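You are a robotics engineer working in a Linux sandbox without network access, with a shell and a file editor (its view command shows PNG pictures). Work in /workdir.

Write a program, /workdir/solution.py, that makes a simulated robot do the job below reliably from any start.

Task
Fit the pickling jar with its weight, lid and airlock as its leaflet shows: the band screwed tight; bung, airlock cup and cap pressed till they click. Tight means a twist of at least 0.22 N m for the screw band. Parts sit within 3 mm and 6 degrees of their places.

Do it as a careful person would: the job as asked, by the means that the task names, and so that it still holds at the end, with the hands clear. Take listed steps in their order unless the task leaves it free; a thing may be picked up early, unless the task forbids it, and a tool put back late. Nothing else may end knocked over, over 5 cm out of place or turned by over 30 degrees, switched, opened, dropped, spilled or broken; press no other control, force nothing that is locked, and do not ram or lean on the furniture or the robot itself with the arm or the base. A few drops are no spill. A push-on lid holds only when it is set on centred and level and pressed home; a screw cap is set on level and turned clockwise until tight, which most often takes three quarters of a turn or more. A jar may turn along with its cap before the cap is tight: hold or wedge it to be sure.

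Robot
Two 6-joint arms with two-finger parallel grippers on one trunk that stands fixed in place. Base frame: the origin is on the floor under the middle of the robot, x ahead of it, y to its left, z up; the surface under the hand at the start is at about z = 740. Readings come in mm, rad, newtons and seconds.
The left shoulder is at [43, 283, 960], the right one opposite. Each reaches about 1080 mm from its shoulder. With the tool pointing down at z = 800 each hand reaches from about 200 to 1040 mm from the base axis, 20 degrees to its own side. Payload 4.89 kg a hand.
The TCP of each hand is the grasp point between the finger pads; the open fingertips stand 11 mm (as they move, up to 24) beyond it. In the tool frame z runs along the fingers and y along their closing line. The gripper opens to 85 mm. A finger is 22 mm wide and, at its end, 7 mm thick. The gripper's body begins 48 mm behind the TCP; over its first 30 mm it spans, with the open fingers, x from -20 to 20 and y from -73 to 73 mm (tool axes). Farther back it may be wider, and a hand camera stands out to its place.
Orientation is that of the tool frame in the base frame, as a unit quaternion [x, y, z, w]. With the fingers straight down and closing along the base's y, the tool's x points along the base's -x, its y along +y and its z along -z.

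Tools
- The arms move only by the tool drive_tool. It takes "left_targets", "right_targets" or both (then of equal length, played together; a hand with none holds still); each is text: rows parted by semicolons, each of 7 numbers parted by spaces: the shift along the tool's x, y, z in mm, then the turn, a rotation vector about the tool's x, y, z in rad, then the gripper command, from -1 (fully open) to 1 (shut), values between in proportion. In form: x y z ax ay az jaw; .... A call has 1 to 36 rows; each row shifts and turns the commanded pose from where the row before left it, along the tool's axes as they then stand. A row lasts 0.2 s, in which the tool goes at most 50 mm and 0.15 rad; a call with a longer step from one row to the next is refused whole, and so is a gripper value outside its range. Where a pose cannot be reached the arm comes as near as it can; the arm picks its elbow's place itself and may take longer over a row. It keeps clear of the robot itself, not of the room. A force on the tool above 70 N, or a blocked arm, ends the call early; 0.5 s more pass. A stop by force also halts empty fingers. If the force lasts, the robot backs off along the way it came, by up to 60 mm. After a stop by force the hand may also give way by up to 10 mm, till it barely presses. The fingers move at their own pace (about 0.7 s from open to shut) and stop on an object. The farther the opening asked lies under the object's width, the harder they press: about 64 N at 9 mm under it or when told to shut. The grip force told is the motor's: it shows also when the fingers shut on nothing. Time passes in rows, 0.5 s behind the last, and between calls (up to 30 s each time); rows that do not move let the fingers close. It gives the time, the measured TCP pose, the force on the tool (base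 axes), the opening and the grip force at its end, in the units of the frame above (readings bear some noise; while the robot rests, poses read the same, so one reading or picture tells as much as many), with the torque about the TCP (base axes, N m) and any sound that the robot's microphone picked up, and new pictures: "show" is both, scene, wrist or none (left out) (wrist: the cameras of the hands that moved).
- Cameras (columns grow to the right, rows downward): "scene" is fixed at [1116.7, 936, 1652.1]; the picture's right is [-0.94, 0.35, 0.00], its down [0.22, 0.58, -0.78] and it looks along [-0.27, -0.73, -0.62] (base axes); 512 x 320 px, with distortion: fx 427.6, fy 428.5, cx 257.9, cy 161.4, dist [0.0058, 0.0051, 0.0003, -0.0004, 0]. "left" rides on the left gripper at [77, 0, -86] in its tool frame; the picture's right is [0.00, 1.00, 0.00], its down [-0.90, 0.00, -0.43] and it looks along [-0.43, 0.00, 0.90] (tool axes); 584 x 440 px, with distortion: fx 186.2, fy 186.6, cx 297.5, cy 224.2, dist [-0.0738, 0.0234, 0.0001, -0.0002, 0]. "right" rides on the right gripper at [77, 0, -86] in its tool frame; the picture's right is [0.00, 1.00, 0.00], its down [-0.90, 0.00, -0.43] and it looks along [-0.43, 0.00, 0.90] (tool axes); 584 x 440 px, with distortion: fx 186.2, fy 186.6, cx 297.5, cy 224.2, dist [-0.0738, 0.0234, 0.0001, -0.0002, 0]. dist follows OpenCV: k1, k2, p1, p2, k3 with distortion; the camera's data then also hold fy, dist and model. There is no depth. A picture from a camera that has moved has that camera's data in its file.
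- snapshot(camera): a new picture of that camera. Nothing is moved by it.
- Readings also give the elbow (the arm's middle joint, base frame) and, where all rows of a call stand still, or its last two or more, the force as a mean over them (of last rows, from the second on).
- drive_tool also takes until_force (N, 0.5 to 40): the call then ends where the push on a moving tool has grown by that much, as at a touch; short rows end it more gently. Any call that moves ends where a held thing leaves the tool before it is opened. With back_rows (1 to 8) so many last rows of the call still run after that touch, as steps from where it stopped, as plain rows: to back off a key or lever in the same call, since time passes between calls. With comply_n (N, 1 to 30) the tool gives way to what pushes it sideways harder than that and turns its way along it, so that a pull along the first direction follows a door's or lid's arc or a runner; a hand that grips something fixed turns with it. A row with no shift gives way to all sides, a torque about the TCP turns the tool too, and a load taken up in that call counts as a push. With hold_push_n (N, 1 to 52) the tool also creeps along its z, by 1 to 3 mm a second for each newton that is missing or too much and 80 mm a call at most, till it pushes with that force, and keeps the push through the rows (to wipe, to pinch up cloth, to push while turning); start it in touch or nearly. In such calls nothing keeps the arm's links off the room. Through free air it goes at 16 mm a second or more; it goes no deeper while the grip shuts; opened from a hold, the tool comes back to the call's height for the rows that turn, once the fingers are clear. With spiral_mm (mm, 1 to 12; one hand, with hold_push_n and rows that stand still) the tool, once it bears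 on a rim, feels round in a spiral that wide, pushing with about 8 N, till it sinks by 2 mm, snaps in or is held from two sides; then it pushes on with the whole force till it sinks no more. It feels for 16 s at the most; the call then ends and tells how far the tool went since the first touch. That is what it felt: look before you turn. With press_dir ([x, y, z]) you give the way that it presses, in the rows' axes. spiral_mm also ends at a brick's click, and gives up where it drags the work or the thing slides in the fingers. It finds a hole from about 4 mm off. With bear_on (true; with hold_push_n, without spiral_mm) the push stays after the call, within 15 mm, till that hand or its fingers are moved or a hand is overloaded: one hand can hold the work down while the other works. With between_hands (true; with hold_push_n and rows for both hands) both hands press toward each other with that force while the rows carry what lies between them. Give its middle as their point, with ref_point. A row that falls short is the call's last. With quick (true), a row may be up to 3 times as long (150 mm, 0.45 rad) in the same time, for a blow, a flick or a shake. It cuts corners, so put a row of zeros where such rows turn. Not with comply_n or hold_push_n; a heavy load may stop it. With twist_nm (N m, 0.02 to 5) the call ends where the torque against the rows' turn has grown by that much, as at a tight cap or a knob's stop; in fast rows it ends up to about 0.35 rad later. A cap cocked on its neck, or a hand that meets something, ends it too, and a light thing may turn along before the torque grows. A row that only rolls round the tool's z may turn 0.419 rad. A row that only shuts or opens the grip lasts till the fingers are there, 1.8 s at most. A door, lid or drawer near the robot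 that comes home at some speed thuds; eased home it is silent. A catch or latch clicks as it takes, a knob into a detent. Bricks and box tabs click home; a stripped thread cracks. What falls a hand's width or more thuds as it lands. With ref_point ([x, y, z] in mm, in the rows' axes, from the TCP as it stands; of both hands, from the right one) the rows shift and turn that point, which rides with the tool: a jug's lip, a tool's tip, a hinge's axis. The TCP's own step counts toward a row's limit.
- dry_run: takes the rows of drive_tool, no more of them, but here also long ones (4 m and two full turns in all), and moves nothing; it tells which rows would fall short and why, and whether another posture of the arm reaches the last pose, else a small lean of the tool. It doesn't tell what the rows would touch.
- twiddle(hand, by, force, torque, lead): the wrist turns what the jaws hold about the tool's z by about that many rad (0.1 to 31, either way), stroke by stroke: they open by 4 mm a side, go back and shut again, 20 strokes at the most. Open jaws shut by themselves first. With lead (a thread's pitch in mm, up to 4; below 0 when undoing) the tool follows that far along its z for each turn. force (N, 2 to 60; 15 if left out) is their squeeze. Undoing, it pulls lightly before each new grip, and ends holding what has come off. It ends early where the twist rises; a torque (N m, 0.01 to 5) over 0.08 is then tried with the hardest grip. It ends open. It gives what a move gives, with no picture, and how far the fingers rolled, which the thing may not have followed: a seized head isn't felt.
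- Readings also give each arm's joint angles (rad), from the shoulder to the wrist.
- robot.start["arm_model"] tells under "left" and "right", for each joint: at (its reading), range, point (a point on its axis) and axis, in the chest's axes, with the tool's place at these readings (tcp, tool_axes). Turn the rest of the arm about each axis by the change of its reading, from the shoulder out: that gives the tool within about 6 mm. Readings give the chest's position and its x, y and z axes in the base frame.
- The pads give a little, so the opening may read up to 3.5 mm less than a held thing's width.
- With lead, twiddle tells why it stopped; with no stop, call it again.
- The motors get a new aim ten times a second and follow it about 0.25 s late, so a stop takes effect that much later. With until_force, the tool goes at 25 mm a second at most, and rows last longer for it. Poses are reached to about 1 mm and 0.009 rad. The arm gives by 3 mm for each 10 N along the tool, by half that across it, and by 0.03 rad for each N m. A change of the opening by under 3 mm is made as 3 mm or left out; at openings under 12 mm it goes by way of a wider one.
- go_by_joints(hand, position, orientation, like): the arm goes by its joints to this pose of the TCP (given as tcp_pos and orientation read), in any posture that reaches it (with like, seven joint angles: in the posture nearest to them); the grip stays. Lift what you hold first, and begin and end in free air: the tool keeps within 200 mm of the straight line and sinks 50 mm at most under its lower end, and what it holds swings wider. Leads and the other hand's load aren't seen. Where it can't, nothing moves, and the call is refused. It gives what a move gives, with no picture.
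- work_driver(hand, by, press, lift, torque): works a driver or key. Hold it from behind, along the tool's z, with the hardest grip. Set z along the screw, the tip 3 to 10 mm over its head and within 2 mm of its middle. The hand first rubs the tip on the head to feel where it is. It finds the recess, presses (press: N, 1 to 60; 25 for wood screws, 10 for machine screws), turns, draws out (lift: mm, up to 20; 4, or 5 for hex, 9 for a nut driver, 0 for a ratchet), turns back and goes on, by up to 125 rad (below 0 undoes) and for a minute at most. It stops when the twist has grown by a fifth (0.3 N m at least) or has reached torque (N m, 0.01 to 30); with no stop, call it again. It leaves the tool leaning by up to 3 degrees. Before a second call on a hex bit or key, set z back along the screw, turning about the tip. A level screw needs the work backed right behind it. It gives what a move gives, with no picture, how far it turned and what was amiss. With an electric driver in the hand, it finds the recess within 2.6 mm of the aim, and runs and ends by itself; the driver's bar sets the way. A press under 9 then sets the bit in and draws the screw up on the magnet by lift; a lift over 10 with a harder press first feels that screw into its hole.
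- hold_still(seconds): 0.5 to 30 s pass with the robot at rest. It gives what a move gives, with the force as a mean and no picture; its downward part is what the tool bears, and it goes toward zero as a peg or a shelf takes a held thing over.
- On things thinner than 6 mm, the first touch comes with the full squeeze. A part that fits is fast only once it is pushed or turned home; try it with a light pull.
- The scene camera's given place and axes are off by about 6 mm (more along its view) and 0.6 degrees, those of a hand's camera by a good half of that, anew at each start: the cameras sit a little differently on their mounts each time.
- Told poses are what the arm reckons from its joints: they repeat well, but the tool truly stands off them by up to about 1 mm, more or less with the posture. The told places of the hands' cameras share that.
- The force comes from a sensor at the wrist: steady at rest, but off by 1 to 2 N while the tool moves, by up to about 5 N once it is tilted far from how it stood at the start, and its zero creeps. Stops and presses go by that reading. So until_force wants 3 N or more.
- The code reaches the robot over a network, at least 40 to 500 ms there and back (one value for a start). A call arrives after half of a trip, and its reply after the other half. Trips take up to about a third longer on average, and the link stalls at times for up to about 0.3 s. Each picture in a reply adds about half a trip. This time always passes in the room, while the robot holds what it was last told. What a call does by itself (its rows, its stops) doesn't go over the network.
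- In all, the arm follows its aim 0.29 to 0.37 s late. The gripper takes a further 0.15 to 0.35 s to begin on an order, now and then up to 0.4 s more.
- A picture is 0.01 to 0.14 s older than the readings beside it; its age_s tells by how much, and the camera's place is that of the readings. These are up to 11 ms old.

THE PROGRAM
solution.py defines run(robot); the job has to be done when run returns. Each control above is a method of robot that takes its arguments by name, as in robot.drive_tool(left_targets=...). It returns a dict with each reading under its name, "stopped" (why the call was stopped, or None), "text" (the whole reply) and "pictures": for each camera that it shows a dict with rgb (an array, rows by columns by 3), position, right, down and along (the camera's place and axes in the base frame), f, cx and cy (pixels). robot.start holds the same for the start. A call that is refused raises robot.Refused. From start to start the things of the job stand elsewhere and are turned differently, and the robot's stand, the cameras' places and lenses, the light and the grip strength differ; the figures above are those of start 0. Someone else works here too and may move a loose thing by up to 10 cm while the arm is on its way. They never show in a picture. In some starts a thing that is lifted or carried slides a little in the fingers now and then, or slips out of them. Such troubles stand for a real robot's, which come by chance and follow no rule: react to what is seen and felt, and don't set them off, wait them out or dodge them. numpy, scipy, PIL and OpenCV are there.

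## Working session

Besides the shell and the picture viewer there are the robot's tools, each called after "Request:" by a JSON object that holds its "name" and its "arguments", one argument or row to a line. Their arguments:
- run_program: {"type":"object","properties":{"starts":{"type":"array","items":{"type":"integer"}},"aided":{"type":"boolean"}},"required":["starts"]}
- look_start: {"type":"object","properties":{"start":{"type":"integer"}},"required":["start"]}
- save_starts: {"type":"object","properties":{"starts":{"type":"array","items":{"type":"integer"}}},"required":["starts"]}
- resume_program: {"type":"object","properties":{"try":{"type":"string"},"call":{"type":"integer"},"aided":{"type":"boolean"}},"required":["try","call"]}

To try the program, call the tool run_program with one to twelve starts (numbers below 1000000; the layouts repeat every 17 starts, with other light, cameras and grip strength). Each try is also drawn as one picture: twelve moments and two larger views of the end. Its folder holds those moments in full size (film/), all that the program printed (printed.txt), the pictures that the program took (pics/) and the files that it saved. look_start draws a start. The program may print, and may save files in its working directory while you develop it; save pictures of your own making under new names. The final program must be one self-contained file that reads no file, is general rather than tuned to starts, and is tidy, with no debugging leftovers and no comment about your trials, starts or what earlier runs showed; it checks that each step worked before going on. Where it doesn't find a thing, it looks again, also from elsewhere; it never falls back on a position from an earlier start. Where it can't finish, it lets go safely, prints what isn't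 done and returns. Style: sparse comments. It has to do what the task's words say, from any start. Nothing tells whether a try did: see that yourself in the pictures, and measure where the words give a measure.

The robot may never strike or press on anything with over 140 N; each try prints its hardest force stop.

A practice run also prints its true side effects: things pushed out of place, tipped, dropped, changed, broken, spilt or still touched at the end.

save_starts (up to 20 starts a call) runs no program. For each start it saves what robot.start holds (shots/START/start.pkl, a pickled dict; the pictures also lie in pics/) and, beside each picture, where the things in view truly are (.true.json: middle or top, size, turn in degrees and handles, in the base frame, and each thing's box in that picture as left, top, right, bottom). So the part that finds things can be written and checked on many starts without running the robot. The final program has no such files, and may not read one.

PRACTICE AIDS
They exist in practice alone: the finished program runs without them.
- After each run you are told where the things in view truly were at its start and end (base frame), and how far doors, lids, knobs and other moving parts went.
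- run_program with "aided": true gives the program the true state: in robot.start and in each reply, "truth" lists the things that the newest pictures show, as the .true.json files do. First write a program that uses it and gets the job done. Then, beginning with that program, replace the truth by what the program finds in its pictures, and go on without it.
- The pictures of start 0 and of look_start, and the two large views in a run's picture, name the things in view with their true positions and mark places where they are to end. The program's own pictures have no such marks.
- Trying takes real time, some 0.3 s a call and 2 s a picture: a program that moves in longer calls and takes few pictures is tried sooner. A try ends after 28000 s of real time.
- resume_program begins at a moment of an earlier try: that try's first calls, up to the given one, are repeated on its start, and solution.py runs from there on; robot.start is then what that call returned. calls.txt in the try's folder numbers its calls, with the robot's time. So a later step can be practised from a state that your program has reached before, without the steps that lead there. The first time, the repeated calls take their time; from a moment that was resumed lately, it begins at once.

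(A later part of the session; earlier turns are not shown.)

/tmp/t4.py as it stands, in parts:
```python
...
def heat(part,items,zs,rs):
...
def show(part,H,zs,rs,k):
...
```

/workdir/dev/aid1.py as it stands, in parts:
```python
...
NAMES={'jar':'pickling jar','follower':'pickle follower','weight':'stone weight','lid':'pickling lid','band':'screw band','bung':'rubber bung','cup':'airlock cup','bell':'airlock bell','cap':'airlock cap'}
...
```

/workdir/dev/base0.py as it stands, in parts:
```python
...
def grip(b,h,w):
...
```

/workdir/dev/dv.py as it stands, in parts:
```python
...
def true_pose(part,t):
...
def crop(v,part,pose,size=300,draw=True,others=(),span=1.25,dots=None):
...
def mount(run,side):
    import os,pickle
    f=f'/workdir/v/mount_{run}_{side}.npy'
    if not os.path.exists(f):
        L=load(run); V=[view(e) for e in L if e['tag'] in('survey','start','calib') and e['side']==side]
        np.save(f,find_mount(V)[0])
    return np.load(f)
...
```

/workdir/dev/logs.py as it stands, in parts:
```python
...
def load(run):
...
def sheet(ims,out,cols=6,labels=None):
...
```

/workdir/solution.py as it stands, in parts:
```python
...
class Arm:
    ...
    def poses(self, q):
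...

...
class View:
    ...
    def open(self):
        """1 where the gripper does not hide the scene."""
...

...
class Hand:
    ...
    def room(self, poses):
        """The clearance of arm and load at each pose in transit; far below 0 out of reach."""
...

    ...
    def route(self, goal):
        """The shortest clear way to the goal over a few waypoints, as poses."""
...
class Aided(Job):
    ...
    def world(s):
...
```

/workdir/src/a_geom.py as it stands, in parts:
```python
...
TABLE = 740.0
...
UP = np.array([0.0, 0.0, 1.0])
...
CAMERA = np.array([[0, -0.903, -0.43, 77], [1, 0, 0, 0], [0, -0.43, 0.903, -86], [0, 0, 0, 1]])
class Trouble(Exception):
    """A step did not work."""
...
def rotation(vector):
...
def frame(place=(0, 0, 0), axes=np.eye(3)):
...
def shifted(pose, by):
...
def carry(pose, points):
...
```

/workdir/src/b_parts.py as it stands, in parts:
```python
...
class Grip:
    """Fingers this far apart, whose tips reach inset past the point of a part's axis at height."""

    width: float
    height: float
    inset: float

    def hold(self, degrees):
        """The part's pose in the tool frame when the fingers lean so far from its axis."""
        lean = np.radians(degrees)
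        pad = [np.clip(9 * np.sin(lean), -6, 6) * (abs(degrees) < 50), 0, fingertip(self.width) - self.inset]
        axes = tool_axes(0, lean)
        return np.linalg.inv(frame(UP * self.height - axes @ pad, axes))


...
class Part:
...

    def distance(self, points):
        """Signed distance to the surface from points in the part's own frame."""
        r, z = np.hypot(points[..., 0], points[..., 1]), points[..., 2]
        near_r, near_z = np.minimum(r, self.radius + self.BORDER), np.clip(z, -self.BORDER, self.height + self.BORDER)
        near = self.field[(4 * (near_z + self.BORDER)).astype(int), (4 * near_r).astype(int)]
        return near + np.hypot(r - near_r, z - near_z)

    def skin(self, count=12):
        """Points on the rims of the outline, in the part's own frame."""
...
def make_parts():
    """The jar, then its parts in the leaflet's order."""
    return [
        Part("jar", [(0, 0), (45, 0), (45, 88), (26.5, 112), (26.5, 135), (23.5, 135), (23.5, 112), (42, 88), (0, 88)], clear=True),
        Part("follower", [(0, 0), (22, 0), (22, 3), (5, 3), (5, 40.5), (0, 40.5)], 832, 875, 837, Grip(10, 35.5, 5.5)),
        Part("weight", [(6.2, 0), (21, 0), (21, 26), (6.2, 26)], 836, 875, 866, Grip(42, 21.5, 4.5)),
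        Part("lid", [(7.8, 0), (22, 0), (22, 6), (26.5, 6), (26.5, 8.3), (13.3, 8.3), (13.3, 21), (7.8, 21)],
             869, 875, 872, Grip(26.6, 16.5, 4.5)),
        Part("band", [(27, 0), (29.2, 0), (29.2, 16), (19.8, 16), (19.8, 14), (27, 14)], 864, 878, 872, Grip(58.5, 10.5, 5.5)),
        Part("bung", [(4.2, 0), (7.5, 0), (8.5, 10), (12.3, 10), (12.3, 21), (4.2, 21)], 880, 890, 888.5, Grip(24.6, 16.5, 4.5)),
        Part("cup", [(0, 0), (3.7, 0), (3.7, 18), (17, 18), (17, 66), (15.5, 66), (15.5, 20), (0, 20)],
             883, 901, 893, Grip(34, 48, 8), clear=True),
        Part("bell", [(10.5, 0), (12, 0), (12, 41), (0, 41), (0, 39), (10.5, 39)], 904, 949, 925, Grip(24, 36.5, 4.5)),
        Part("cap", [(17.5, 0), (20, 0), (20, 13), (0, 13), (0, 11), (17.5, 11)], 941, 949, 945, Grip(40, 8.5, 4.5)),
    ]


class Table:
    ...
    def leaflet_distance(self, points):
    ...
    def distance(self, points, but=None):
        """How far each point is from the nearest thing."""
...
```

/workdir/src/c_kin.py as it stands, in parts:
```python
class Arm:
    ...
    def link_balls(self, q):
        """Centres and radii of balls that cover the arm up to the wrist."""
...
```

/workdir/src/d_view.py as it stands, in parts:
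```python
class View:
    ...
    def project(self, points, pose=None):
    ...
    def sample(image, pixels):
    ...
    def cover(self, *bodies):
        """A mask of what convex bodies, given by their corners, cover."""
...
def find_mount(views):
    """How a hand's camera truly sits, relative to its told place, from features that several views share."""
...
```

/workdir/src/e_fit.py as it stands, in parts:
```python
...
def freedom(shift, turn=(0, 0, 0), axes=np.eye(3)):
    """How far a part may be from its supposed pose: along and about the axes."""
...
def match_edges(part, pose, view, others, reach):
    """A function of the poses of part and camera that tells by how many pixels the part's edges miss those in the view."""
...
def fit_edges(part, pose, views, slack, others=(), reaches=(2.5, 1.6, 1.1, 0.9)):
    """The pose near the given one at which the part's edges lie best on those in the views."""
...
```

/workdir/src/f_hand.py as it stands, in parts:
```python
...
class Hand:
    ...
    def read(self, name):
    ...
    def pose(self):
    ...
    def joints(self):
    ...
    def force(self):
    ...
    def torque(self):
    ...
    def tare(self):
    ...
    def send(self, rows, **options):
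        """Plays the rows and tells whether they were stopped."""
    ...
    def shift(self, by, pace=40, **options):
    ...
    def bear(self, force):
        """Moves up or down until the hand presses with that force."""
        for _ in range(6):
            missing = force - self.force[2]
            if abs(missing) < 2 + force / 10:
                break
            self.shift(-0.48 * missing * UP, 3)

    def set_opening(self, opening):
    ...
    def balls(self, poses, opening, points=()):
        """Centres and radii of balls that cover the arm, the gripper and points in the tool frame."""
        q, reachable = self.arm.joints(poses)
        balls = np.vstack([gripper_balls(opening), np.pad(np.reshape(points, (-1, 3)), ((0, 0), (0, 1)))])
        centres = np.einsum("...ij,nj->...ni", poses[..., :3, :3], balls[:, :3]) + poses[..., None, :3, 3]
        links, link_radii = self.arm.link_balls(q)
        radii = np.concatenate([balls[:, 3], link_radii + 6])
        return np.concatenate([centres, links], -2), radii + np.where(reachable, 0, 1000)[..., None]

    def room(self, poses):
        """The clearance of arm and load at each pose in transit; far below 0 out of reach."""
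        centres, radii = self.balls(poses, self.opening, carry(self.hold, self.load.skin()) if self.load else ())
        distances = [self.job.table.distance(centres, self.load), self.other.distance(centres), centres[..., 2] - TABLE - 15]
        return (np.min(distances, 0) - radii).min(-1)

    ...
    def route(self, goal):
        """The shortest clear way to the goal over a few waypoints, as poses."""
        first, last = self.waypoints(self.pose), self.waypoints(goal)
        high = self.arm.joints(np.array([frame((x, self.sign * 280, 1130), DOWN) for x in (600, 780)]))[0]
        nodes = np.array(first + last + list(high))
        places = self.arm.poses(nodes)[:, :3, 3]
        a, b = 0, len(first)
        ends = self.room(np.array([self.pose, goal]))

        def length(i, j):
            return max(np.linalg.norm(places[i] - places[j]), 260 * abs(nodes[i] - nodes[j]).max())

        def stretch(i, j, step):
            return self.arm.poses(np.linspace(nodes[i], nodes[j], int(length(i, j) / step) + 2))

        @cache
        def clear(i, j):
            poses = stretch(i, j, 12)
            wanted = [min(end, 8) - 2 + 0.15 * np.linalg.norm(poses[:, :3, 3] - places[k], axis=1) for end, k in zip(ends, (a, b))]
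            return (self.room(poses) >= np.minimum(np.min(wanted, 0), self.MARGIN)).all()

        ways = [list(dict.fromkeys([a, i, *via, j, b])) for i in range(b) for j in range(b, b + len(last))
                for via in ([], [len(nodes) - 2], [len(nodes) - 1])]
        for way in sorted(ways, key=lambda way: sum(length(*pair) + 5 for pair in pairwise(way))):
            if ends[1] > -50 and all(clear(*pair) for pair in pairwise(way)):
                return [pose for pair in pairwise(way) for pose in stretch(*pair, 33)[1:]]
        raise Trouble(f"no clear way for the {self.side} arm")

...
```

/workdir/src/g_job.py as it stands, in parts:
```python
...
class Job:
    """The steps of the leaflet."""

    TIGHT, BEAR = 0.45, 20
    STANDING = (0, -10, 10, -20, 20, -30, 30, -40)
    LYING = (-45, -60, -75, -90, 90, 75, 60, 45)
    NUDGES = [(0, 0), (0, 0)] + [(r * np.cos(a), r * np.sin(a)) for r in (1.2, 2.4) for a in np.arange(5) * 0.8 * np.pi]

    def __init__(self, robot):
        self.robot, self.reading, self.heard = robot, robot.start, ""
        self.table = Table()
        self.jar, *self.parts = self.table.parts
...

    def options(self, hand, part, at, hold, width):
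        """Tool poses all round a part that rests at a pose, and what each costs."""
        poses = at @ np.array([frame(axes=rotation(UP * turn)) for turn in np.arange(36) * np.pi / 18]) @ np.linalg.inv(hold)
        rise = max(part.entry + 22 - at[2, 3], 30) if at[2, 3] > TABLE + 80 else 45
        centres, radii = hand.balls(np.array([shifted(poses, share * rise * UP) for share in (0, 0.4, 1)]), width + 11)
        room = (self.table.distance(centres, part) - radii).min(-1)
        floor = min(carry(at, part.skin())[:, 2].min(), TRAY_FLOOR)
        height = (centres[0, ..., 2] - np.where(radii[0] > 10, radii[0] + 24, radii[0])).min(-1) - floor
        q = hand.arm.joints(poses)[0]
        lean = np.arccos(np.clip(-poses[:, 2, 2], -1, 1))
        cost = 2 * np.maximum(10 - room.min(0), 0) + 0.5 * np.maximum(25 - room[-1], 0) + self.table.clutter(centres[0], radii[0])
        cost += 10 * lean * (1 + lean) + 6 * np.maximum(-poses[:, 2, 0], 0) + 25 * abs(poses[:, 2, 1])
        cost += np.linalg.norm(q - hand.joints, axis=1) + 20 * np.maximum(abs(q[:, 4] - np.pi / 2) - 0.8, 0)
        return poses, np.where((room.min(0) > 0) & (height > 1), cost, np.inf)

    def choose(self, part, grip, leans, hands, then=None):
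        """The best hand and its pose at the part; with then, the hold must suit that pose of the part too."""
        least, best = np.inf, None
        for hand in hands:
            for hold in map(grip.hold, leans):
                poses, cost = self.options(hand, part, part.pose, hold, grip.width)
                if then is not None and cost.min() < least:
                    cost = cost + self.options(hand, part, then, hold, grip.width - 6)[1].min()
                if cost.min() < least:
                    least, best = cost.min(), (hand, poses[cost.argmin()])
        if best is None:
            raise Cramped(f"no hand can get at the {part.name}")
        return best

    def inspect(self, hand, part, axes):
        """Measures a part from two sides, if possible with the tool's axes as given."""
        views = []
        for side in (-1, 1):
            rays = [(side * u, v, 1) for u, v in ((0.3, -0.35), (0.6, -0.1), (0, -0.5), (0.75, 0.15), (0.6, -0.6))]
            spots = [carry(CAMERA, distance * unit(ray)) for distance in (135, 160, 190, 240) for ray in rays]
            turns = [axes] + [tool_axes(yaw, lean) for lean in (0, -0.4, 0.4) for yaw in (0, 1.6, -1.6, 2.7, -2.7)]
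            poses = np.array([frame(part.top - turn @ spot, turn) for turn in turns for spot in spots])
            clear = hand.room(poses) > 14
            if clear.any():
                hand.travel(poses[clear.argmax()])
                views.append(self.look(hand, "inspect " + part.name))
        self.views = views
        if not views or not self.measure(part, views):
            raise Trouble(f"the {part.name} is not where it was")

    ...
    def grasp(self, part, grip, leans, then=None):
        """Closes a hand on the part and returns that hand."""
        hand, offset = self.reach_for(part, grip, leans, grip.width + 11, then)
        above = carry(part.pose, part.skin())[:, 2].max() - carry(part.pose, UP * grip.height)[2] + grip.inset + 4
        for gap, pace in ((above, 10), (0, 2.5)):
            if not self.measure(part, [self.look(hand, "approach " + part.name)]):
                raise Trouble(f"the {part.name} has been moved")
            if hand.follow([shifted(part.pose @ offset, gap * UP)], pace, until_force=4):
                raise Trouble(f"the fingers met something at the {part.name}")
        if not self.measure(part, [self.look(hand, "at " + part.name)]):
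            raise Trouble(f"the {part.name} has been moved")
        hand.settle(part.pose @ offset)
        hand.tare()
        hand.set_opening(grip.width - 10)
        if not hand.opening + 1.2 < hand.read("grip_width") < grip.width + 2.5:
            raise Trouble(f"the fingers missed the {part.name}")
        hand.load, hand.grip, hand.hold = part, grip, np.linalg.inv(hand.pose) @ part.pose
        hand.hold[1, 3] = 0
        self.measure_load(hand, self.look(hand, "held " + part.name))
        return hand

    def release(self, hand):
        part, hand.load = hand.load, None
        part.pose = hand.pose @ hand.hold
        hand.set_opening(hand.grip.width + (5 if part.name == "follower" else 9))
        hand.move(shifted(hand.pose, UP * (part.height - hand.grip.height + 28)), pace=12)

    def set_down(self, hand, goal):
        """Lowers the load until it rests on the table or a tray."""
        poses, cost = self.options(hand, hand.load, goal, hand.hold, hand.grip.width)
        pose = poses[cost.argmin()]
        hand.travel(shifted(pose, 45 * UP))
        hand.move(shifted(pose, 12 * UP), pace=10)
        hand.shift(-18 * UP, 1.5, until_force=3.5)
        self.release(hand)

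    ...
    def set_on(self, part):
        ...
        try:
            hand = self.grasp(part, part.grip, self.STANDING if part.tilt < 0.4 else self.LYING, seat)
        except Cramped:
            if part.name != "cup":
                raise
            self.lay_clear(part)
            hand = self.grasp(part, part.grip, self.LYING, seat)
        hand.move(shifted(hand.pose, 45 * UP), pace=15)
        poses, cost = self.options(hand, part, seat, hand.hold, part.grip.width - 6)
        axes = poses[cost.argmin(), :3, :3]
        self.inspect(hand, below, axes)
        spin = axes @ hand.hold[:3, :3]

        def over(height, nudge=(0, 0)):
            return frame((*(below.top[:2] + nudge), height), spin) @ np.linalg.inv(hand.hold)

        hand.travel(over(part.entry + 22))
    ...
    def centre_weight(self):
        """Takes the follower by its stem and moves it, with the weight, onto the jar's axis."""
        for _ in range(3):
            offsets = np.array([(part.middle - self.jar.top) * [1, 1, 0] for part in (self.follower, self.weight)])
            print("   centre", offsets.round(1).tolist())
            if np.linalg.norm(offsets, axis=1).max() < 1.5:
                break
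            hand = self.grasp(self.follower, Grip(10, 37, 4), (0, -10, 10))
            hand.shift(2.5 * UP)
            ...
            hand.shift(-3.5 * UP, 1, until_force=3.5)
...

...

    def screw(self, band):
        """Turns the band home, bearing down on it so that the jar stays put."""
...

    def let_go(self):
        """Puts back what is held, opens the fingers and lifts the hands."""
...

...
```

```bash
cd /workdir && cat > /tmp/t5.py <<'E'
import sys; sys.path.insert(0,'/workdir'); sys.path.insert(0,'/workdir/dev')
import solution as S, numpy as np, pickle
from logs import load
np.set_printoptions(suppress=True,precision=1,linewidth=200)
L=load('014_start218')
class R: start=pickle.load(open('/workdir/shots/14/start.pkl','rb'))
j=S.Aided(R); e=L[65]; j.truth=dict(e['all']); j.world(); h=j.hands[1]
r=dict(j.reading)
for k in j.hands:
    P=k.arm.poses(e['q'][k.side]); r[k.side+'_tcp_pos']=P[:3,3]; r[k.side+'_orientation']=S.Rotation.from_matrix(P[:3,:3]).as_quat(); r[k.side+'_joint angles']=np.insert(e['q'][k.side],2,0)
j.reading=r; h.load=j.band; h.hold=e['hold']; h.opening=48.5
W=h.route(L[66]['pose'])
print(e['pose'][:3,3])
for p in W: print(p[:3,3],h.room(p[None]))
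E
python3 /tmp/t5.py
```

```text
[814.   70.4 911.9]
[828.8  44.7 909.5] [13.9]
[842.5  18.2 906.5] [-5.2]
[854.9  -8.7 903.4] [-2.8]
[866.2 -36.1 900.2] [-5.8]
[876.3 -63.8 897. ] [-1.7]
[885.2 -91.8 893.8] [20.7]
```

```bash
cd /workdir && cat >> /tmp/t5.py <<'E'
print(h.room(np.array([h.pose,L[66]['pose']])))
c,rad=h.balls(h.pose[None],h.opening,S.carry(h.hold,h.load.skin()))
for nm,d in (('table',j.table.distance(c,h.load)),('leaf',j.table.leaflet_distance(c)),('other',h.other.distance(c)),('floor',c[...,2]-755)):
    k=(d-rad)[0].argmin(); print(nm,(d-rad)[0,k],k,c[0,k],rad[0,k])
print(h.other.pose[:3,3], h.pose)
E
python3 /tmp/t5.py | tail -11
```

```text
[876.3 -63.8 897. ] [-1.7]
[885.2 -91.8 893.8] [20.7]
[-959.2   20.7]
table -959.1533481289151 117 [ 464.2 -229.  1108.7] 1058.56
leaf -954.1533481289151 117 [ 464.2 -229.  1108.7] 1058.56
other inf 0 [ 814.1   69.2 1182.5] 1041.0
floor -867.54689410973 56 [809.5  42.2 887.5] 1000.0
[ 520.5  518.6 1091.4] [[ -0.9  -0.3  -0.  814.1]
 [ -0.3   0.9   0.   70.6]
 [ -0.    0.   -1.  912.6]
 [  0.    0.    0.    1. ]]
```

```bash
cd /workdir && python3 - <<'E'
s=open('src/f_hand.py').read()
s=s.replace('''        q, reachable = self.arm.joints(poses)
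        balls = np.vstack''','''        balls = np.vstack''')
s=s.replace('''self.arm.link_balls(q)
        radii = np.concatenate([balls[:, 3], link_radii + 6])
        return np.concatenate([centres, links], -2), radii + np.where(reachable, 0, 1000)[..., None]
''','''self.arm.link_balls(self.arm.joints(poses)[0])
        return np.concatenate([centres, links], -2), np.concatenate([balls[:, 3], link_radii + 6])
''')
s=s.replace('"""The clearance of arm and load at each pose in transit; far below 0 out of reach."""','"""The clearance of arm and load at each pose."""')
s=s.replace('''    def distance(self, points):''','''    def can_stand(self, poses):
        return self.arm.joints(poses)[1] & (self.room(poses) > 14)

    def distance(self, points):''')
s=s.replace('ends = self.room(np.array([self.pose, goal]))','ends = np.clip(self.room(np.array([self.pose, goal])), -3, 8) - 2')
s=s.replace('wanted = [min(end, 8) - 2 + 0.15','wanted = [end + 0.15')
s=s.replace('if ends[1] > -50 and all(','if all(')
s=s.replace('stretch(*pair, 33)[1:]]','stretch(*pair, 33)][1:]')
s=s.replace('''        for _ in range(6):
            missing = force - self.force[2]
            if abs(missing) < 2 + force / 10:
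                break
''','''        floor = self.pose[2, 3] - 4
        for _ in range(5):
            missing = force - self.force[2]
            if abs(missing) < 1.5 + force / 10 or (missing > 0 and self.pose[2, 3] < floor):
                break
''')
open('src/f_hand.py','w').write(s)

s=open('src/b_parts.py').read()
s=s.replace('''    inset: float

''','''    inset: float
    slack: float = 11  # how much wider they open

''')
s=s.replace('Grip(10, 35.5, 5.5)','Grip(10, 35.5, 5.5, 6)')
open('src/b_parts.py','w').write(s)

s=open('src/g_job.py').read()
s=s.replace('''        centres, radii = hand.balls(np.array([shifted(poses, share * rise * UP) for share in (0, 0.4, 1)]), width + 11)
''','''        path = np.array([shifted(poses, share * rise * UP) for share in (0, 0.4, 1)])
        centres, radii = hand.balls(path, opening)
''')
s=s.replace('def options(self, hand, part, at, hold, width)','def options(self, hand, part, at, hold, opening)')
s=s.replace('np.where(radii[0] > 10, radii[0] + 24, radii[0])','np.where(radii > 10, radii + 24, radii)')
s=s.replace('q = hand.arm.joints(poses)[0]','(q, *_), reachable = hand.arm.joints(path)')
s=s.replace('self.table.clutter(centres[0], radii[0])','self.table.clutter(centres[0], radii)')
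s=s.replace('np.where((room.min(0) > 0) & (height > 1), cost, np.inf)','np.where(reachable.all(0) & (room.min(0) > 0) & (height > 1), cost, np.inf)')
s=s.replace('part.pose, hold, grip.width)','part.pose, hold, grip.width + grip.slack)')
s=s.replace('then, hold, grip.width - 6)','then, hold, grip.width + 5)')
s=s.replace('hand.hold, hand.grip.width)','hand.hold, hand.grip.width + hand.grip.slack)')
s=s.replace('hand.hold, part.grip.width - 6)','hand.hold, part.grip.width + 5)')
s=s.replace('clear = hand.room(poses) > 14','clear = hand.can_stand(poses)')
s=s.replace('grip, leans, grip.width + 11, then)','grip, leans, grip.width + grip.slack, then)')
s=s.replace('hand.grip.width + (5 if part.name == "follower" else 9)','hand.grip.width + hand.grip.slack')
s=s.replace('Grip(10, 37, 4), (0, -10, 10)','Grip(10, 38, 3.5, 6), (0, -10, 10)')
a=s.index('    def screw(self'); b=s.index('    def let_go')
s=s[:a]+'''    def regrip(self, hand, turn):
        """Lets go of the band, turns the wrist and takes hold again at the proper height."""
        hand.bear(0)
        hand.load = None
        hand.set_opening(self.band.grip.width + 10)
        hand.shift(UP * (self.band.seat + 2 - (hand.pose @ hand.hold)[2, 3]), 10)
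        hand.send([(0, 0, 0, 0, 0, turn / 16)] * (16 if turn else 0))
        hand.tare()
        hand.set_opening(self.band.grip.width - 10)

    def tighten(self, hand):
        """Bears down, so that the jar stays put, and turns in small steps; returns the greatest twist."""
        twist = 0
        for push in (17, 17, 17, 23, 29, 35):
            hand.bear(push)
            hand.send([(0, 0, 0, 0, 0, 0.04), np.zeros(6), np.zeros(6)])
            twist = max(twist, hand.torque[2])
            print("   tighten", hand.force, hand.torque, hand.pose[:3, 3], hand.read("grip_force"), self.heard)
            if twist > self.TIGHT or (push > 17 and twist < 0.13):
                break
        hand.bear(0)
        return twist

    def screw(self, band):
        hand = self.grasp(band, band.grip, (0,))
        twist = 0
        for _ in range(6):
            at = hand.arm.inward * hand.joints[5]
            if at > 2:
                self.regrip(hand, -2.75 - at)
                at = -2.75
            hand.bear(4)
            met = hand.send([(0, 0, 0.09 * self.PITCH / (2 * np.pi), 0, 0, 0.09)] * int((2.55 - at) / 0.09), twist_nm=0.1)
            print("   turned", at, hand.arm.inward * hand.joints[5], met, hand.force, hand.torque, hand.pose[:3, 3], self.heard)
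            if met:
                self.regrip(hand, 0)
                twist = self.tighten(hand)
                if twist > 0.13:
                    break
        hand.load = band
        self.release(hand)
        self.inspect(hand, band, hand.pose[:3, :3])
        if twist < 0.28:
            raise Trouble("the band is not tight")

'''+s[b:]
s=s.replace('TIGHT, BEAR = 0.45, 20','TIGHT, PITCH = 0.36, 4')
open('src/g_job.py','w').write(s)
E
grep -n "cup\|bell\|cap" runs/014_start216/log.txt | grep -v "foot\|CHANGED\|again" | awk '{print $0}' | cut -d: -f2 | cut -c1-30 | sed 's/  */ /g' | paste -sd'|' | cut -c1-1500
python3 dev/logs.py pics 014_start216 170,150,430,400 1.1 5 128 129 130 132 133 137 138 139 142 143 146 149 156 159 169 171 173 177 183 189
```

```text
128 452.3 inspect cup |129 453.6 inspect cup |130 454.9 approach cup |131 456.6 approach cup |132 459.7 at cup |133 462.3 held cup |134 483.1 inspect cup |135 486.3 inspect cup |136 488.9 approach cup |137 490.4 approach cup |138 493.7 at cup |139 498.1 held cup |142 509.4 over cup |143 514.7 in cup |144 519.0 inspect cup |145 520.6 inspect cup |146 524.6 inspect cup |147 526.4 inspect cup |148 528.0 approach cup |149 529.1 approach cup |150 532.5 at cup |151 537.1 held cup |152 554.0 inspect cup |153 555.8 inspect cup |154 560.3 inspect bell |155 561.9 inspect bell |156 563.4 approach bell |157 565.7 approach bell |158 567.5 at bell |159 573.1 held bell |160 576.1 scene bell |161 578.8 search bell |162 580.9 search bell |163 584.4 inspect bell |164 586.0 inspect bell |165 587.6 approach bell |166 589.8 approach bell |167 591.9 at bell |168 597.4 held bell |169 601.8 inspect cup |170 603.4 inspect cup |171 606.7 over bell |172 616.7 in bell |173 620.8 inspect bell |174 622.4 inspect bell |175 628.1 inspect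 cap |176 629.6 inspect cap |177 631.4 approach cap |178 633.6 approach cap |179 635.7 at cap |180 638.1 held cap |181 643.7 inspect cup |182 645.3 inspect cup |183 648.1 over cap |184 655.0 in cap |185 659.2 inspect cap |186 660.8 inspect cap |187 664.0 inspect cap |188 665.6 inspect cap |189 680.4 inspect cap |190 682.0 inspect cap 
```

View /workdir/v/m1.png

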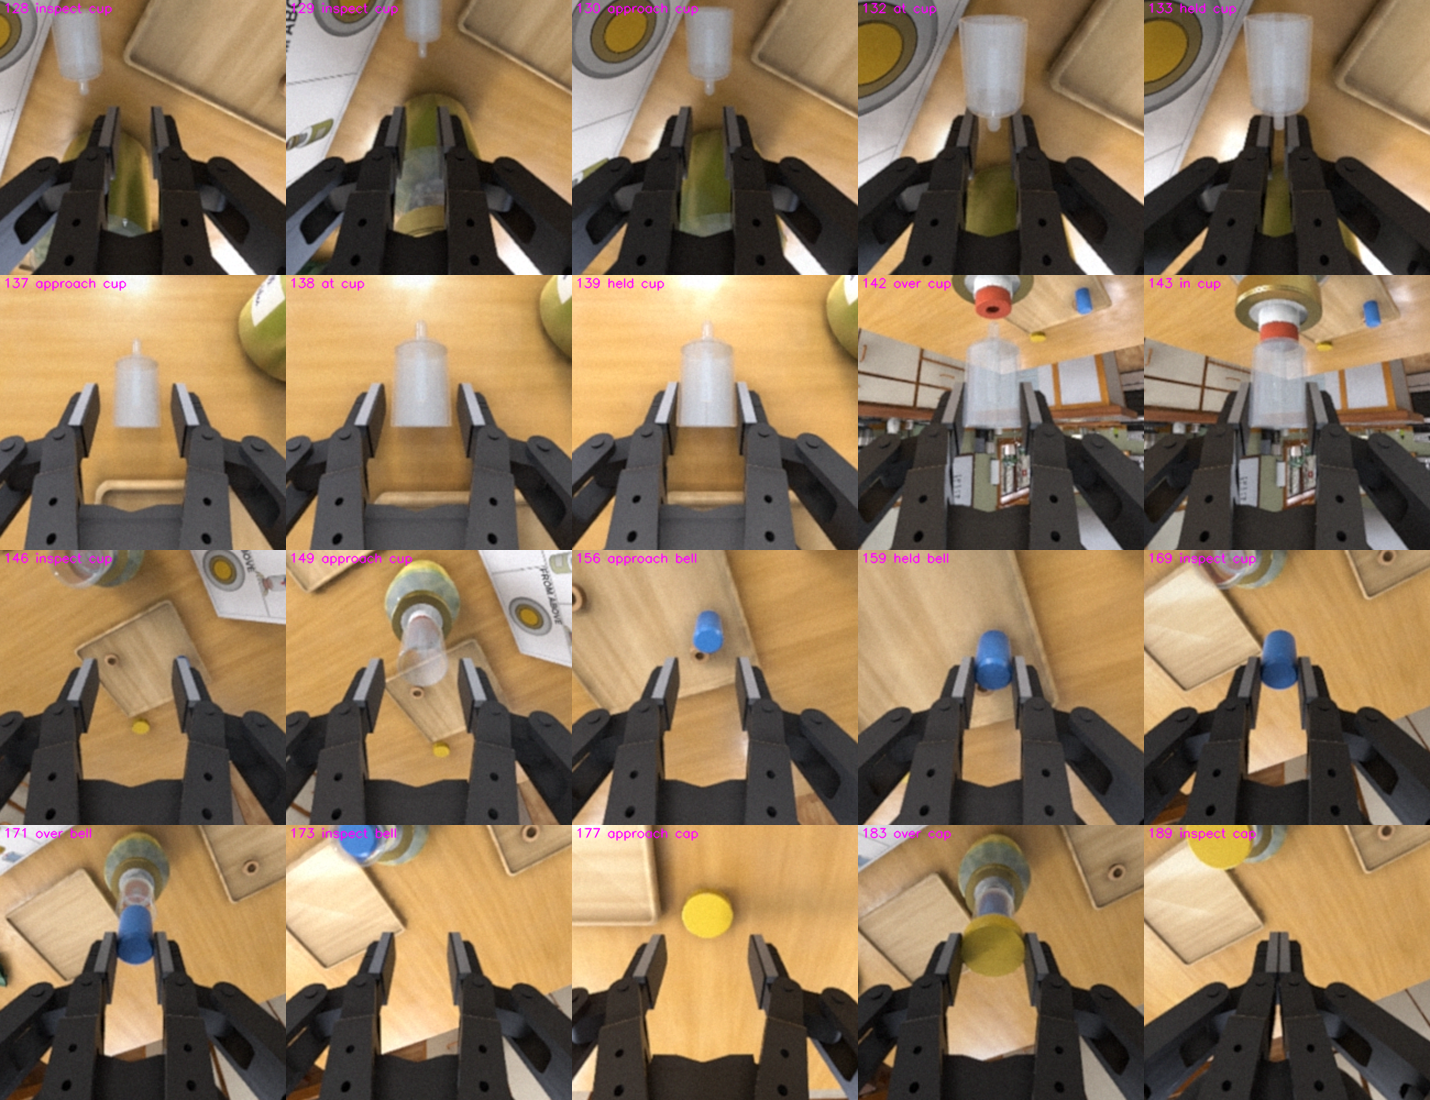

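```bash
cd /workdir && cat /tmp/t4.py; cat >> src/e_fit.py <<'E'


def refine_mount(parts, views):
    """The mount of a hand's camera at which the edges of standing parts agree best in all its views."""
    mount = np.linalg.inv(views[0].told) @ views[0].pose

    def moved(change):
        shifts = change[6:].reshape(-1, 3) * [2, 2, 0.4]
        return mount @ frame(change[:3], rotation(change[3:6] / 300)), [shifted(p.pose, s) for p, s in zip(parts, shifts)]

    def misses(change):
        mount, poses = moved(change)
        return np.concatenate([change] + [match(poses[i], view.told @ mount) for i, view, match in matches])

    change = np.zeros(6 + 3 * len(parts))
    for reach in (1.6, 1.1, 0.9):
        better, poses = moved(change)
        for view in views:
            view.pose = view.told @ better
        matches = [(i, view, match_edges(part, poses[i], view, (), reach)) for i, part in enumerate(parts) for view in views]
        change = optimize.least_squares(misses, change, max_nfev=5, x_scale="jac").x
    return moved(change)[0]
E
cat > /tmp/c1.py <<'E'
exec(open('/workdir/dev/dv.py').read())
import pickle
for r in sys.argv[1:]:
    run='014_start'+r; L=load(run); S=[e for e in L if e['tag'] in('start','high','survey')]; T=S[-1]['all']
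    for side in ('left','right'):
        V=[view(e) for e in S if e['side']==side]; t=time.time()
        M,n,fit=find_mount(V); t1=time.time()-t
        for v in V: v.pose=v.told@M
        parts=[]
        for p in P.values():
            p.pose=true_pose(p,T[NAMES[p.name]])
            if p.tilt<.1 and p.name!='cup': p.pose=fit_edges(p,p.pose,V[3:],freedom((3,3,1))); parts.append(p)
        def err(): return np.array([(fit_edges(p,p.pose,V[3:],freedom((3,3,3)))-true_pose(p,T[NAMES[p.name]]))[:3,3] for p in parts])
        e1=err(); t=time.time(); M2=refine_mount(parts,V[3:]); t2=time.time()-t
        for v in V: v.pose=v.told@M2
        e2=err(); np.save(f'/workdir/v/mount_{run}_{side}.npy',M2)
        tcp=carry(np.linalg.inv(CAMERA),[0,0,20]); f=lambda M: CAMERA[:3,:3]@(carry(M,tcp)-tcp)
        H=[]
        for e in L:
            if e['side']==side and e['tag'].startswith('held') and e['load']!='cup' and len(H)<4:
                p=P[e['load']]
                H.append([(np.linalg.inv(e['pose'])@fit_edges(p,e['pose']@e['hold'],[view(e,m)],freedom((2,2,2))))[1,3] for m in (M,M2)])
        print(r,side,n,'%.0f %.0fs'%(t1,t2),f(M).round(1),f(M2).round(1),'err',e1.mean(0).round(1),e2.mean(0).round(1),e2.std(0).round(1),'y',np.array(H).T.round(1).tolist())
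E
(python3 /tmp/c1.py 204 205 206 207 208 209 > /tmp/f1 2>&1 & python3 /tmp/c1.py 216 210 211 212 213 218 > /tmp/f2 2>&1; wait; cat /tmp/f1 /tmp/f2 | sed 's/  */ /g')
```

```text
exec(open('/workdir/dev/dv.py').read())
import pickle
def heat(part,items,zs,rs):
    H=np.zeros((len(zs),len(rs))); N=H+1e-6; turn=np.linspace(0,2*np.pi,48,endpoint=False)
    for v,pose in items:
        gx,gy=(cv2.Sobel(v.tones,-1,*o,scale=1/8) for o in((1,0),(0,1)))
        Z,R,T=np.meshgrid(zs,rs,turn,indexing='ij')
        px=v.project(carry(pose,np.stack([R*np.cos(T),R*np.sin(T),Z],-1))); p2=v.project(carry(pose,np.stack([R*np.cos(T+.02),R*np.sin(T+.02),Z],-1)))
        n=unit(p2-px)[...,::-1]*[1,-1]; ok=v.sample(v.open,px)
        GX,GY=v.sample(gx,px),v.sample(gy,px)
        g=np.linalg.norm(GX*n[...,:1]+GY*n[...,1:],axis=-1); t=np.linalg.norm(-GX*n[...,1:]+GY*n[...,:1],axis=-1)
        H+=((np.sqrt(g)-np.sqrt(t))*ok).sum(-1); N+=ok.sum(-1)
    return H/N
def show(part,H,zs,rs,k):
    im=cv2.applyColorMap(np.clip(H/H.max()*255,0,255).astype(np.uint8),cv2.COLORMAP_INFERNO)[::-1,:,::-1]; st=rs[1]-rs[0]
    im=np.ascontiguousarray(cv2.resize(im,None,fx=k*st,fy=k*st,interpolation=cv2.INTER_CUBIC))
    pts=np.column_stack([(part.outline[:,0]-rs[0]+st/2)*k,(zs[-1]-part.outline[:,1]+st/2)*k]); cv2.polylines(im,[pts.astype(np.int32)],True,(0,255,255),1)
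    pk=(H==ndimage.maximum_filter(H,7))&(H>.25*H.max()); print(part.name,[(round(rs[j],2),round(zs[i],2),round(H[i,j],1)) for i,j in zip(*np.nonzero(pk))].__repr__().replace('np.float64',''))
    return im
if __name__=='__main__':
  out=[]
  for nm in ('follower','weight','lid','band','bung','jar'):
    part=P[nm]; items=[]
    for run in ('013_start102','013_start103','013_start111'):
        L=load(run)
        for e in L:
            t=truth(e,nm)
            if not e['side'] or not t or t['tilt']>1 or e['load']==nm or t['foot_top_z'][0] not in(740,746): continue
            if nm=='jar' and e['all'][NAMES['lid']]['centre'][2]>800: continue
            v=view(e,mount(run,e['side'])); p0=true_pose(part,t); d=np.linalg.norm(v.pose[:3,3]-carry(p0,UP*part.height))
            if d<(260 if nm=='jar' else 185) and len(visible_edges(part,p0,v)[0])>40:
                items.append((v,fit_edges(part,p0,[v],freedom((1.5,1.5,.01)))))
    items=items[::max(1,len(items)//30)]
    st=.5 if nm=='jar' else .25
    zs=np.arange(80 if nm=='jar' else -3,part.height+4,st); rs=np.arange(15 if nm=='jar' else 2,part.radius+3,st); print(len(items),end=' ')
    im=show(part,heat(part,items,zs,rs),zs,rs,8 if nm=='jar' else 9.6); c=np.zeros((480,300,3),np.uint8); c[:im.shape[0],:im.shape[1]]=im[:480,:300]; out.append(c)
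  sheet(out,'/workdir/v/m1.png',6)
204 left 718 2 2s [ 1.1 0.9 -2.9] [ 1.2 0.6 -3.5] err [ 0.2 -1.3 -1. ] [-0.1 -1.9 -1.5] [0.4 0.9 0.4] y []
204 right 852 2 3s [-0.5 -2.6 -1.1] [-0.2 -2.6 -1.5] err [ 1.1 1. -0.3] [1.1 0.9 0. ] [0.6 1.2 1. ] y [[0.3, 0.5], [0.2, 0.5]]
205 left 289 2 1s [-3.9 -0. -3.4] [-3.7 -0.3 -3.5] err [ 0. -2.5 -0.7] [-0.1 -2.7 -0.9] [0.5 1.2 1.1] y []
205 right 658 2 1s [-4.2 3.4 3.8] [-3.7 3.7 3.6] err [-0.4 -0. 0.4] [-0.5 0.3 0.1] [0.3 0.8 0.8] y [[0.2, -0.0], [0.5, 0.3]]
Traceback (most recent call last):
 File "/tmp/c1.py", line 4, in <module>
 run='014_start'+r; L=load(run); S=[e for e in L if e['tag'] in('start','high','survey')]; T=S[-1]['all']
 ~~~~^^^^^
 File "/workdir/dev/logs.py", line 4, in load
 L=pickle.load(open(glob.glob(f'/workdir/runs/*{run}*/log.pkl')[-1],'rb'))
 ~~~~~~~~~~~~~~~~~~~~~~~~~~~~~~~~~~~~~~~~~~~^^^^
IndexError: list index out of range
216 left 368 1 2s [-0.5 3.6 2.1] [-0. 3.6 2. ] err [ 0.3 -1.3 -1.2] [ 0.2 -1.3 -1.2] [0.5 1.9 1.9] y [[-0.3, 0.4, 0.3, 0.3], [-0.3, 0.4, 0.3, 0.3]]
216 right 1127 3 3s [ 1.8 -3.8 1.5] [ 2.2 -3.7 0.9] err [ 1. -0.6 -0.2] [ 1. -0.5 0.1] [0.2 0.3 0.8] y [[0.1, 0.8, -0.7, 0.6], [0.2, 0.9, -0.6, 0.7]]
Traceback (most recent call last):
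 File "/tmp/c1.py", line 4, in <module>
 run='014_start'+r; L=load(run); S=[e for e in L if e['tag'] in('start','high','survey')]; T=S[-1]['all']
 ~~~~^^^^^
 File "/workdir/dev/logs.py", line 4, in load
 L=pickle.load(open(glob.glob(f'/workdir/runs/*{run}*/log.pkl')[-1],'rb'))
 ~~~~~~~~~~~~~~~~~~~~~~~~~~~~~~~~~~~~~~~~~~~^^^^
IndexError: list index out of range
```

```bash
cd /workdir && cat > /tmp/c2.py <<'E'
exec(open('/workdir/dev/dv.py').read())
for r in sys.argv[1:]:
    run='014_start'+r; L=load(run); S=[e for e in L if e['tag'] in('start','high','survey')]; T=S[-1]['all']
    for side in ('left','right'):
        V=[view(e,mount(run,side)) for e in S if e['side']==side]; out=''
        for p in P.values():
            tp=true_pose(p,T[NAMES[p.name]])
            if tp[2,2]>.9: out+=' %s%s'%(p.name[:4],(fit_edges(p,tp,V[3:],freedom((3,3,3)))-tp)[:3,3].round(1))
        print(r,side,out)
        out=''
        for e,e2 in zip(L,L[1:]):
            if e['side']==side and e['tag']==e2['tag'] and e['tag'].startswith('inspect') and len(out)<200:
                p=P[e['tag'].split()[1]]; tp=true_pose(p,e['all'][NAMES[p.name]])
                out+=' %s%s'%(p.name[:4],(fit_edges(p,tp,[view(x,mount(run,side)) for x in(e,e2)],freedom((3,3,3)))-tp)[:3,3].round(1))
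        print('    near',out)
E
python3 /tmp/c2.py 204 205 216| sed 's/  */ /g'
```

```text
204 left jar[-0.6 -0.9 -0.2] foll[-0.1 -2.5 -1.7] weig[-0.6 -1.8 -0.8] lid[-0.5 -2.6 -1.5] band[-0.7 -1.1 -0.7] bung[ 0. -0.9 -1.2] bell[-0.2 -0.7 -1.9] cap[ 0.7 -1.1 -1.9]
 near 
204 right jar[0.4 0.1 1.4] foll[1.1 0.5 0.6] weig[ 0.9 -0.6 -0.4] lid[0.8 0.1 0.3] band[1. 0.4 0.2] bung[0.9 0.3 1.1] bell[ 1.2 2.8 -1.7] cap[ 2.2 2. -0.4]
 near foll[0.7 0.5 0.9] jar[0.4 0.2 1. ] foll[0.3 0.4 2.5] weig[ 1. -0.6 -0.9] jar[0.4 0.1 0.9] weig[0.6 0.7 0.2] foll[ 0.6 -0.2 -0.4]
205 left jar[-0.3 -1.8 -0.1] foll[-0.1 -2.5 1.1] weig[-1.1 -1.9 0.1] lid[ 0. -4.6 -2. ] band[ 0.2 -2.2 -0. ] bung[-0. -1.7 -0.5] bell[-0.1 -1.7 -2. ] cap[ 0.7 -1.7 -1.4]
 near 
205 right jar[-1.1 0.1 0.5] foll[-0.4 0.1 1.3] weig[-0.3 -0.2 -0.3] lid[-0.4 -0.2 0.2] band[-0.3 0. 0.6] bung[-0.9 0.4 -0.3] bell[-0.8 -0.1 0.1] cap[ 0. 2. -1.3]
 near foll[-0.3 0.4 0.8] jar[-0.7 0. 0.6] foll[-0.2 0.3 1.8] weig[-0.5 0.4 -0.3] jar[-0.9 0.2 0.3] weig[-0.5 0. -0.6] foll[-1.2 1.2 -0.9]
216 left jar[ 0.2 -0.7 0.1] foll[0.1 0.3 1.6] weig[ 0.9 -2.1 -1.9] lid[ 0.6 -5.4 -4.9] band[ 0.9 -0.7 -0.6] bung[-0. -0.2 -0.3] bell[-0.3 -0.6 -2.2] cap[-0.4 -0.3 -1. ]
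 near bung[-0.1 -0.3 0.1] lid[-0.1 -0.4 0.1] bung[-2.2 -0.3 -0.3] bung[-2.4 -0.2 -0.6] bung[-2.3 -0.2 -0.8] bung[ 0.9 -0.1 -8.4] bung[ 0.2 0. -0.1] cup[-0.2 0.2 -1.1] cup[-0.6 0.4 -0.5] bung[-0.3 0.2 -0.4]
216 right jar[ 1. -0.6 1.3] foll[ 1. -0. 0.4] weig[ 0.8 -0.4 -0.4] lid[ 0.8 -0.3 0.2] band[ 0.8 -0.3 0.1] bung[ 0.9 -0.6 0.6] bell[ 1.3 -0. -2.1] cap[ 1.6 0.3 -1.3]
 near foll[0.5 0.1 1.5] jar[ 0.6 -0.1 1.2] foll[0.1 0.7 1.6] weig[0.7 0.3 0.4] jar[ 0.4 -0.1 1.3] weig[ 1.3 0.3 -0.5] foll[ 0.3 -0.2 -2.9] foll[ 0.5 0.1 -1.9] foll[ 0.4 -0.1 -0.7] weig[-0.3 0.6 2. ] lid[ 0.4 -0.8 0.2]
```

```bash
cd /workdir && python3 - <<'E'
s=open('src/e_fit.py').read(); open('src/e_fit.py','w').write(s[:s.index('\n\ndef refine_mount')])
s=open('dev/dv.py').read(); open('dev/dv.py','w').write(s.replace("('survey','start','calib')","('survey','start','calib','high')"))
E
rm v/mount_014*; cat > /tmp/t6.py <<'E'
src=open('/tmp/t4.py').read(); exec(src[:src.index("if __name__")])
out=[]; run='014_start216'; L=load(run); M=mount(run,'left')
for nm,I in (('bell',range(154,169)),('cap',range(175,181)),('cup',list(range(128,140))),('cup',list(range(144,154))+[169,170]),('bung',range(112,118))):
    part=P[nm]; items=[]
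    for i in I:
        e=L[i]
        if e['side']!='left' or e['tag'].startswith('search'): continue
        v=view(e,M); p0=true_pose(part,e['all'][NAMES[nm]])
        if nm=='cup' and i<140 and e['all'][NAMES[nm]]['yaw']!=0: pass
        items.append((v,fit_edges(part,p0,[v],freedom((1.5,1.5,.01),(0,0,.05) if p0[2,2]<.5 else (.01,.01,0)))))
    st=.25; zs=np.arange(-3,part.height+4,st); rs=np.arange(1,part.radius+3,st); print(len(items),end=' ')
    im=show(part,heat(part,items,zs,rs),zs,rs,8); c=np.zeros((600,200,3),np.uint8); c[:im.shape[0],:im.shape[1]]=im[:600,:200]; out.append(c)
    out.append(np.vstack([crop(v,part,p,200,draw=j!=1) for j,(v,p) in enumerate((items[-1],items[-1],items[2]))]))
sheet(out,'/workdir/v/m1.png',10)
E
python3 /tmp/t6.py | cut -c1-400
```

```text
12 bell [((12.25), (0.75), (1.4)), ((12.0), (40.25), (3.1))]
6 cap [((20.0), (12.75), (2.6))]
12 cup [((2.25), (-0.75), (0.6)), ((10.5), (66.0), (2.3)), ((7.75), (66.25), (2.4)), ((1.0), (66.5), (2.4)), ((5.25), (66.5), (2.4))]
12 cup [((19.75), (-3.0), (1.7)), ((14.25), (-2.75), (0.9)), ((14.5), (-1.5), (0.9)), ((14.75), (0.25), (0.9)), ((13.25), (8.5), (1.2)), ((12.75), (15.5), (1.0)), ((4.75), (17.0), (0.5)), ((16.75), (19.25), (1.4)), ((3.25), (21.0), (0.5)), ((3.0), (23.0), (0.5)), ((13.0), (26.75), (0.8)), ((2.75), (27.25), (0.5)), ((12.25), (30.25), (0.8)), ((3.5), (32.5), (0.5)), ((11.5), (41.75), (0.5)), ((12.25
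6 bung [((12.5), (11.25), (1.6)), ((9.5), (15.25), (1.2)), ((4.0), (20.5), (3.9)), ((12.0), (20.5), (2.6)), ((8.25), (24.75), (1.2))]
```

View /workdir/v/m1.png

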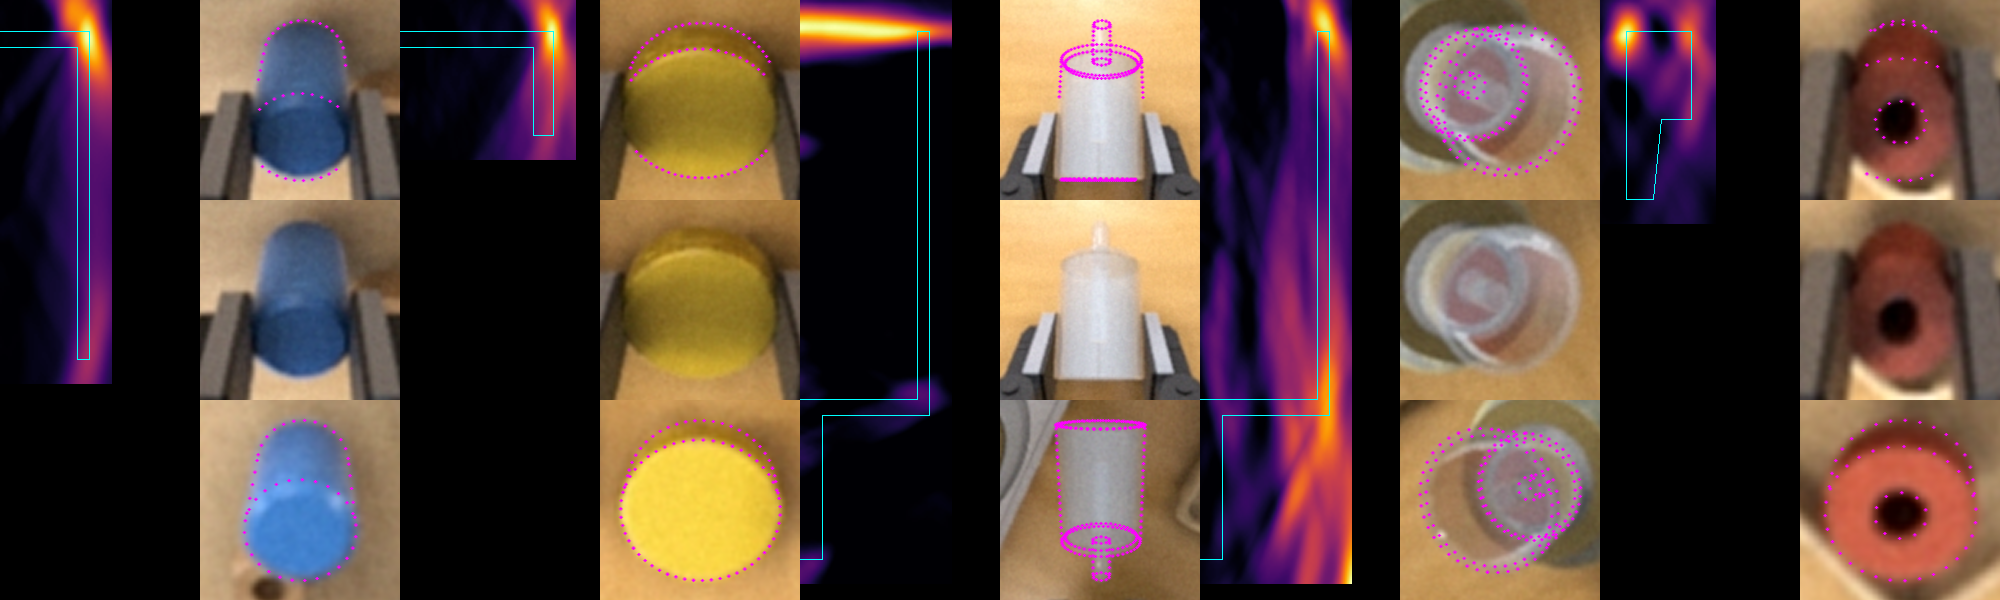

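```bash
cd /workdir && python3 - <<'E'
s=open('src/b_parts.py').read()
s=s.replace('(8.5, 10), (12.3, 10), (12.3, 21), (4.2, 21)]','(8.5, 11), (12.3, 11), (12.2, 20.7), (4.2, 20.7)]')
s=s.replace('(3.7, 18), (17, 18), (17, 66), (15.5, 66), (15.5, 20), (0, 20)]','(3.7, 18.3), (17, 18.3), (17, 66.4), (15.5, 66.4), (15.5, 20), (0, 20)]')
s=s.replace('(12, 41), (0, 41), (0, 39), (10.5, 39)]','(12, 40.4), (0, 40.4), (0, 39), (10.5, 39)]')
s=s.replace('(20, 13), (0, 13), (0, 11)','(20, 12.8), (0, 12.8), (0, 11)')
open('src/b_parts.py','w').write(s)
E
cat >> dev/dv.py <<'E'
import pickle,os
RUNS=[d.split('/')[-2] for d in sorted(glob.glob('/workdir/runs/01[3-9]*/log.pkl')+glob.glob('/workdir/runs/0[2-9]*/log.pkl'))]
def survey(run):
    L=load(run); S=[]
    for e in L:
        if e['tag'] not in('scene','start','high','survey','calib'): break
        S.append(e)
    return S,[view(e,mount(run,e['side']) if e['side'] else np.eye(4)) for e in S],S[-1]['all']
E
cat > /tmp/s1.py <<'E'
exec(open('/workdir/dev/dv.py').read())
import matplotlib; matplotlib.use('Agg'); import matplotlib.pyplot as plt
fig,ax=plt.subplots(1,3,figsize=(18,6)); C=dict(jar='olive',follower='g',weight='k',lid='c',band='brown',bung='r',cup='m',bell='b',cap='gold',wood='orange',shirt='lime'); ims=[]
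g=np.array([(x,y,TABLE) for x in range(650,1000,10) for y in range(-450,500,10)],float)
for run in RUNS:
    S,V,T=survey(run); row={}
    for v in V[1:]:
        lg=np.log(v.rgb+8); f=np.stack([lg[...,0]-lg[...,1],lg[...,2]-lg[...,1],lg[...,1]],-1)
        px=v.project(g); ok=v.sample(v.open,px)>.9
        if ok.sum()<300: continue
        w=np.median(v.sample(f,px[ok]),0); ax[2].plot(*w[:2],'.',c='orange')
        for p in P.values():
            if NAMES[p.name] not in T: continue
            tp=true_pose(p,T[NAMES[p.name]]); d=np.linalg.norm(tp[:3,3]-v.pose[:3,3])
            if d>400 or v.sample(v.open,v.project(carry(tp,p.skin()))).min()<.9: continue
            m=cv2.erode(v.cover(carry(tp,p.skin(8))),np.ones((3,3),np.uint8))>0
            if m.sum()<10: continue
            c=np.median(f[m],0)-w; ax[0].plot(*c[:2],'.',c=C[p.name],ms=4); ax[1].plot(c[1],c[2],'.',c=C[p.name],ms=4)
            if p.name not in row or d<row[p.name][0]: row[p.name]=(d,crop(v,p,tp,90,False,span=1.6))
        c=v.sample(f,px[ok][::60])-w; ax[0].plot(*c.T[:2],',',c='orange'); ax[1].plot(*c.T[1:],',',c='orange')
    ims.append(np.vstack([row[n][1] if n in row else np.zeros((90,90,3),np.uint8) for n in P]))
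for a in ax: a.grid()
plt.tight_layout(); plt.savefig('/workdir/v/m2.png',dpi=70); sheet(ims,'/workdir/v/m1.png',len(ims))
E
python3 /tmp/s1.py
```

```text
Traceback (most recent call last):
  File "/tmp/s1.py", line 2, in <module>
    import matplotlib; matplotlib.use('Agg'); import matplotlib.pyplot as plt
    ^^^^^^^^^^^^^^^^^
ModuleNotFoundError: No module named 'matplotlib'
```

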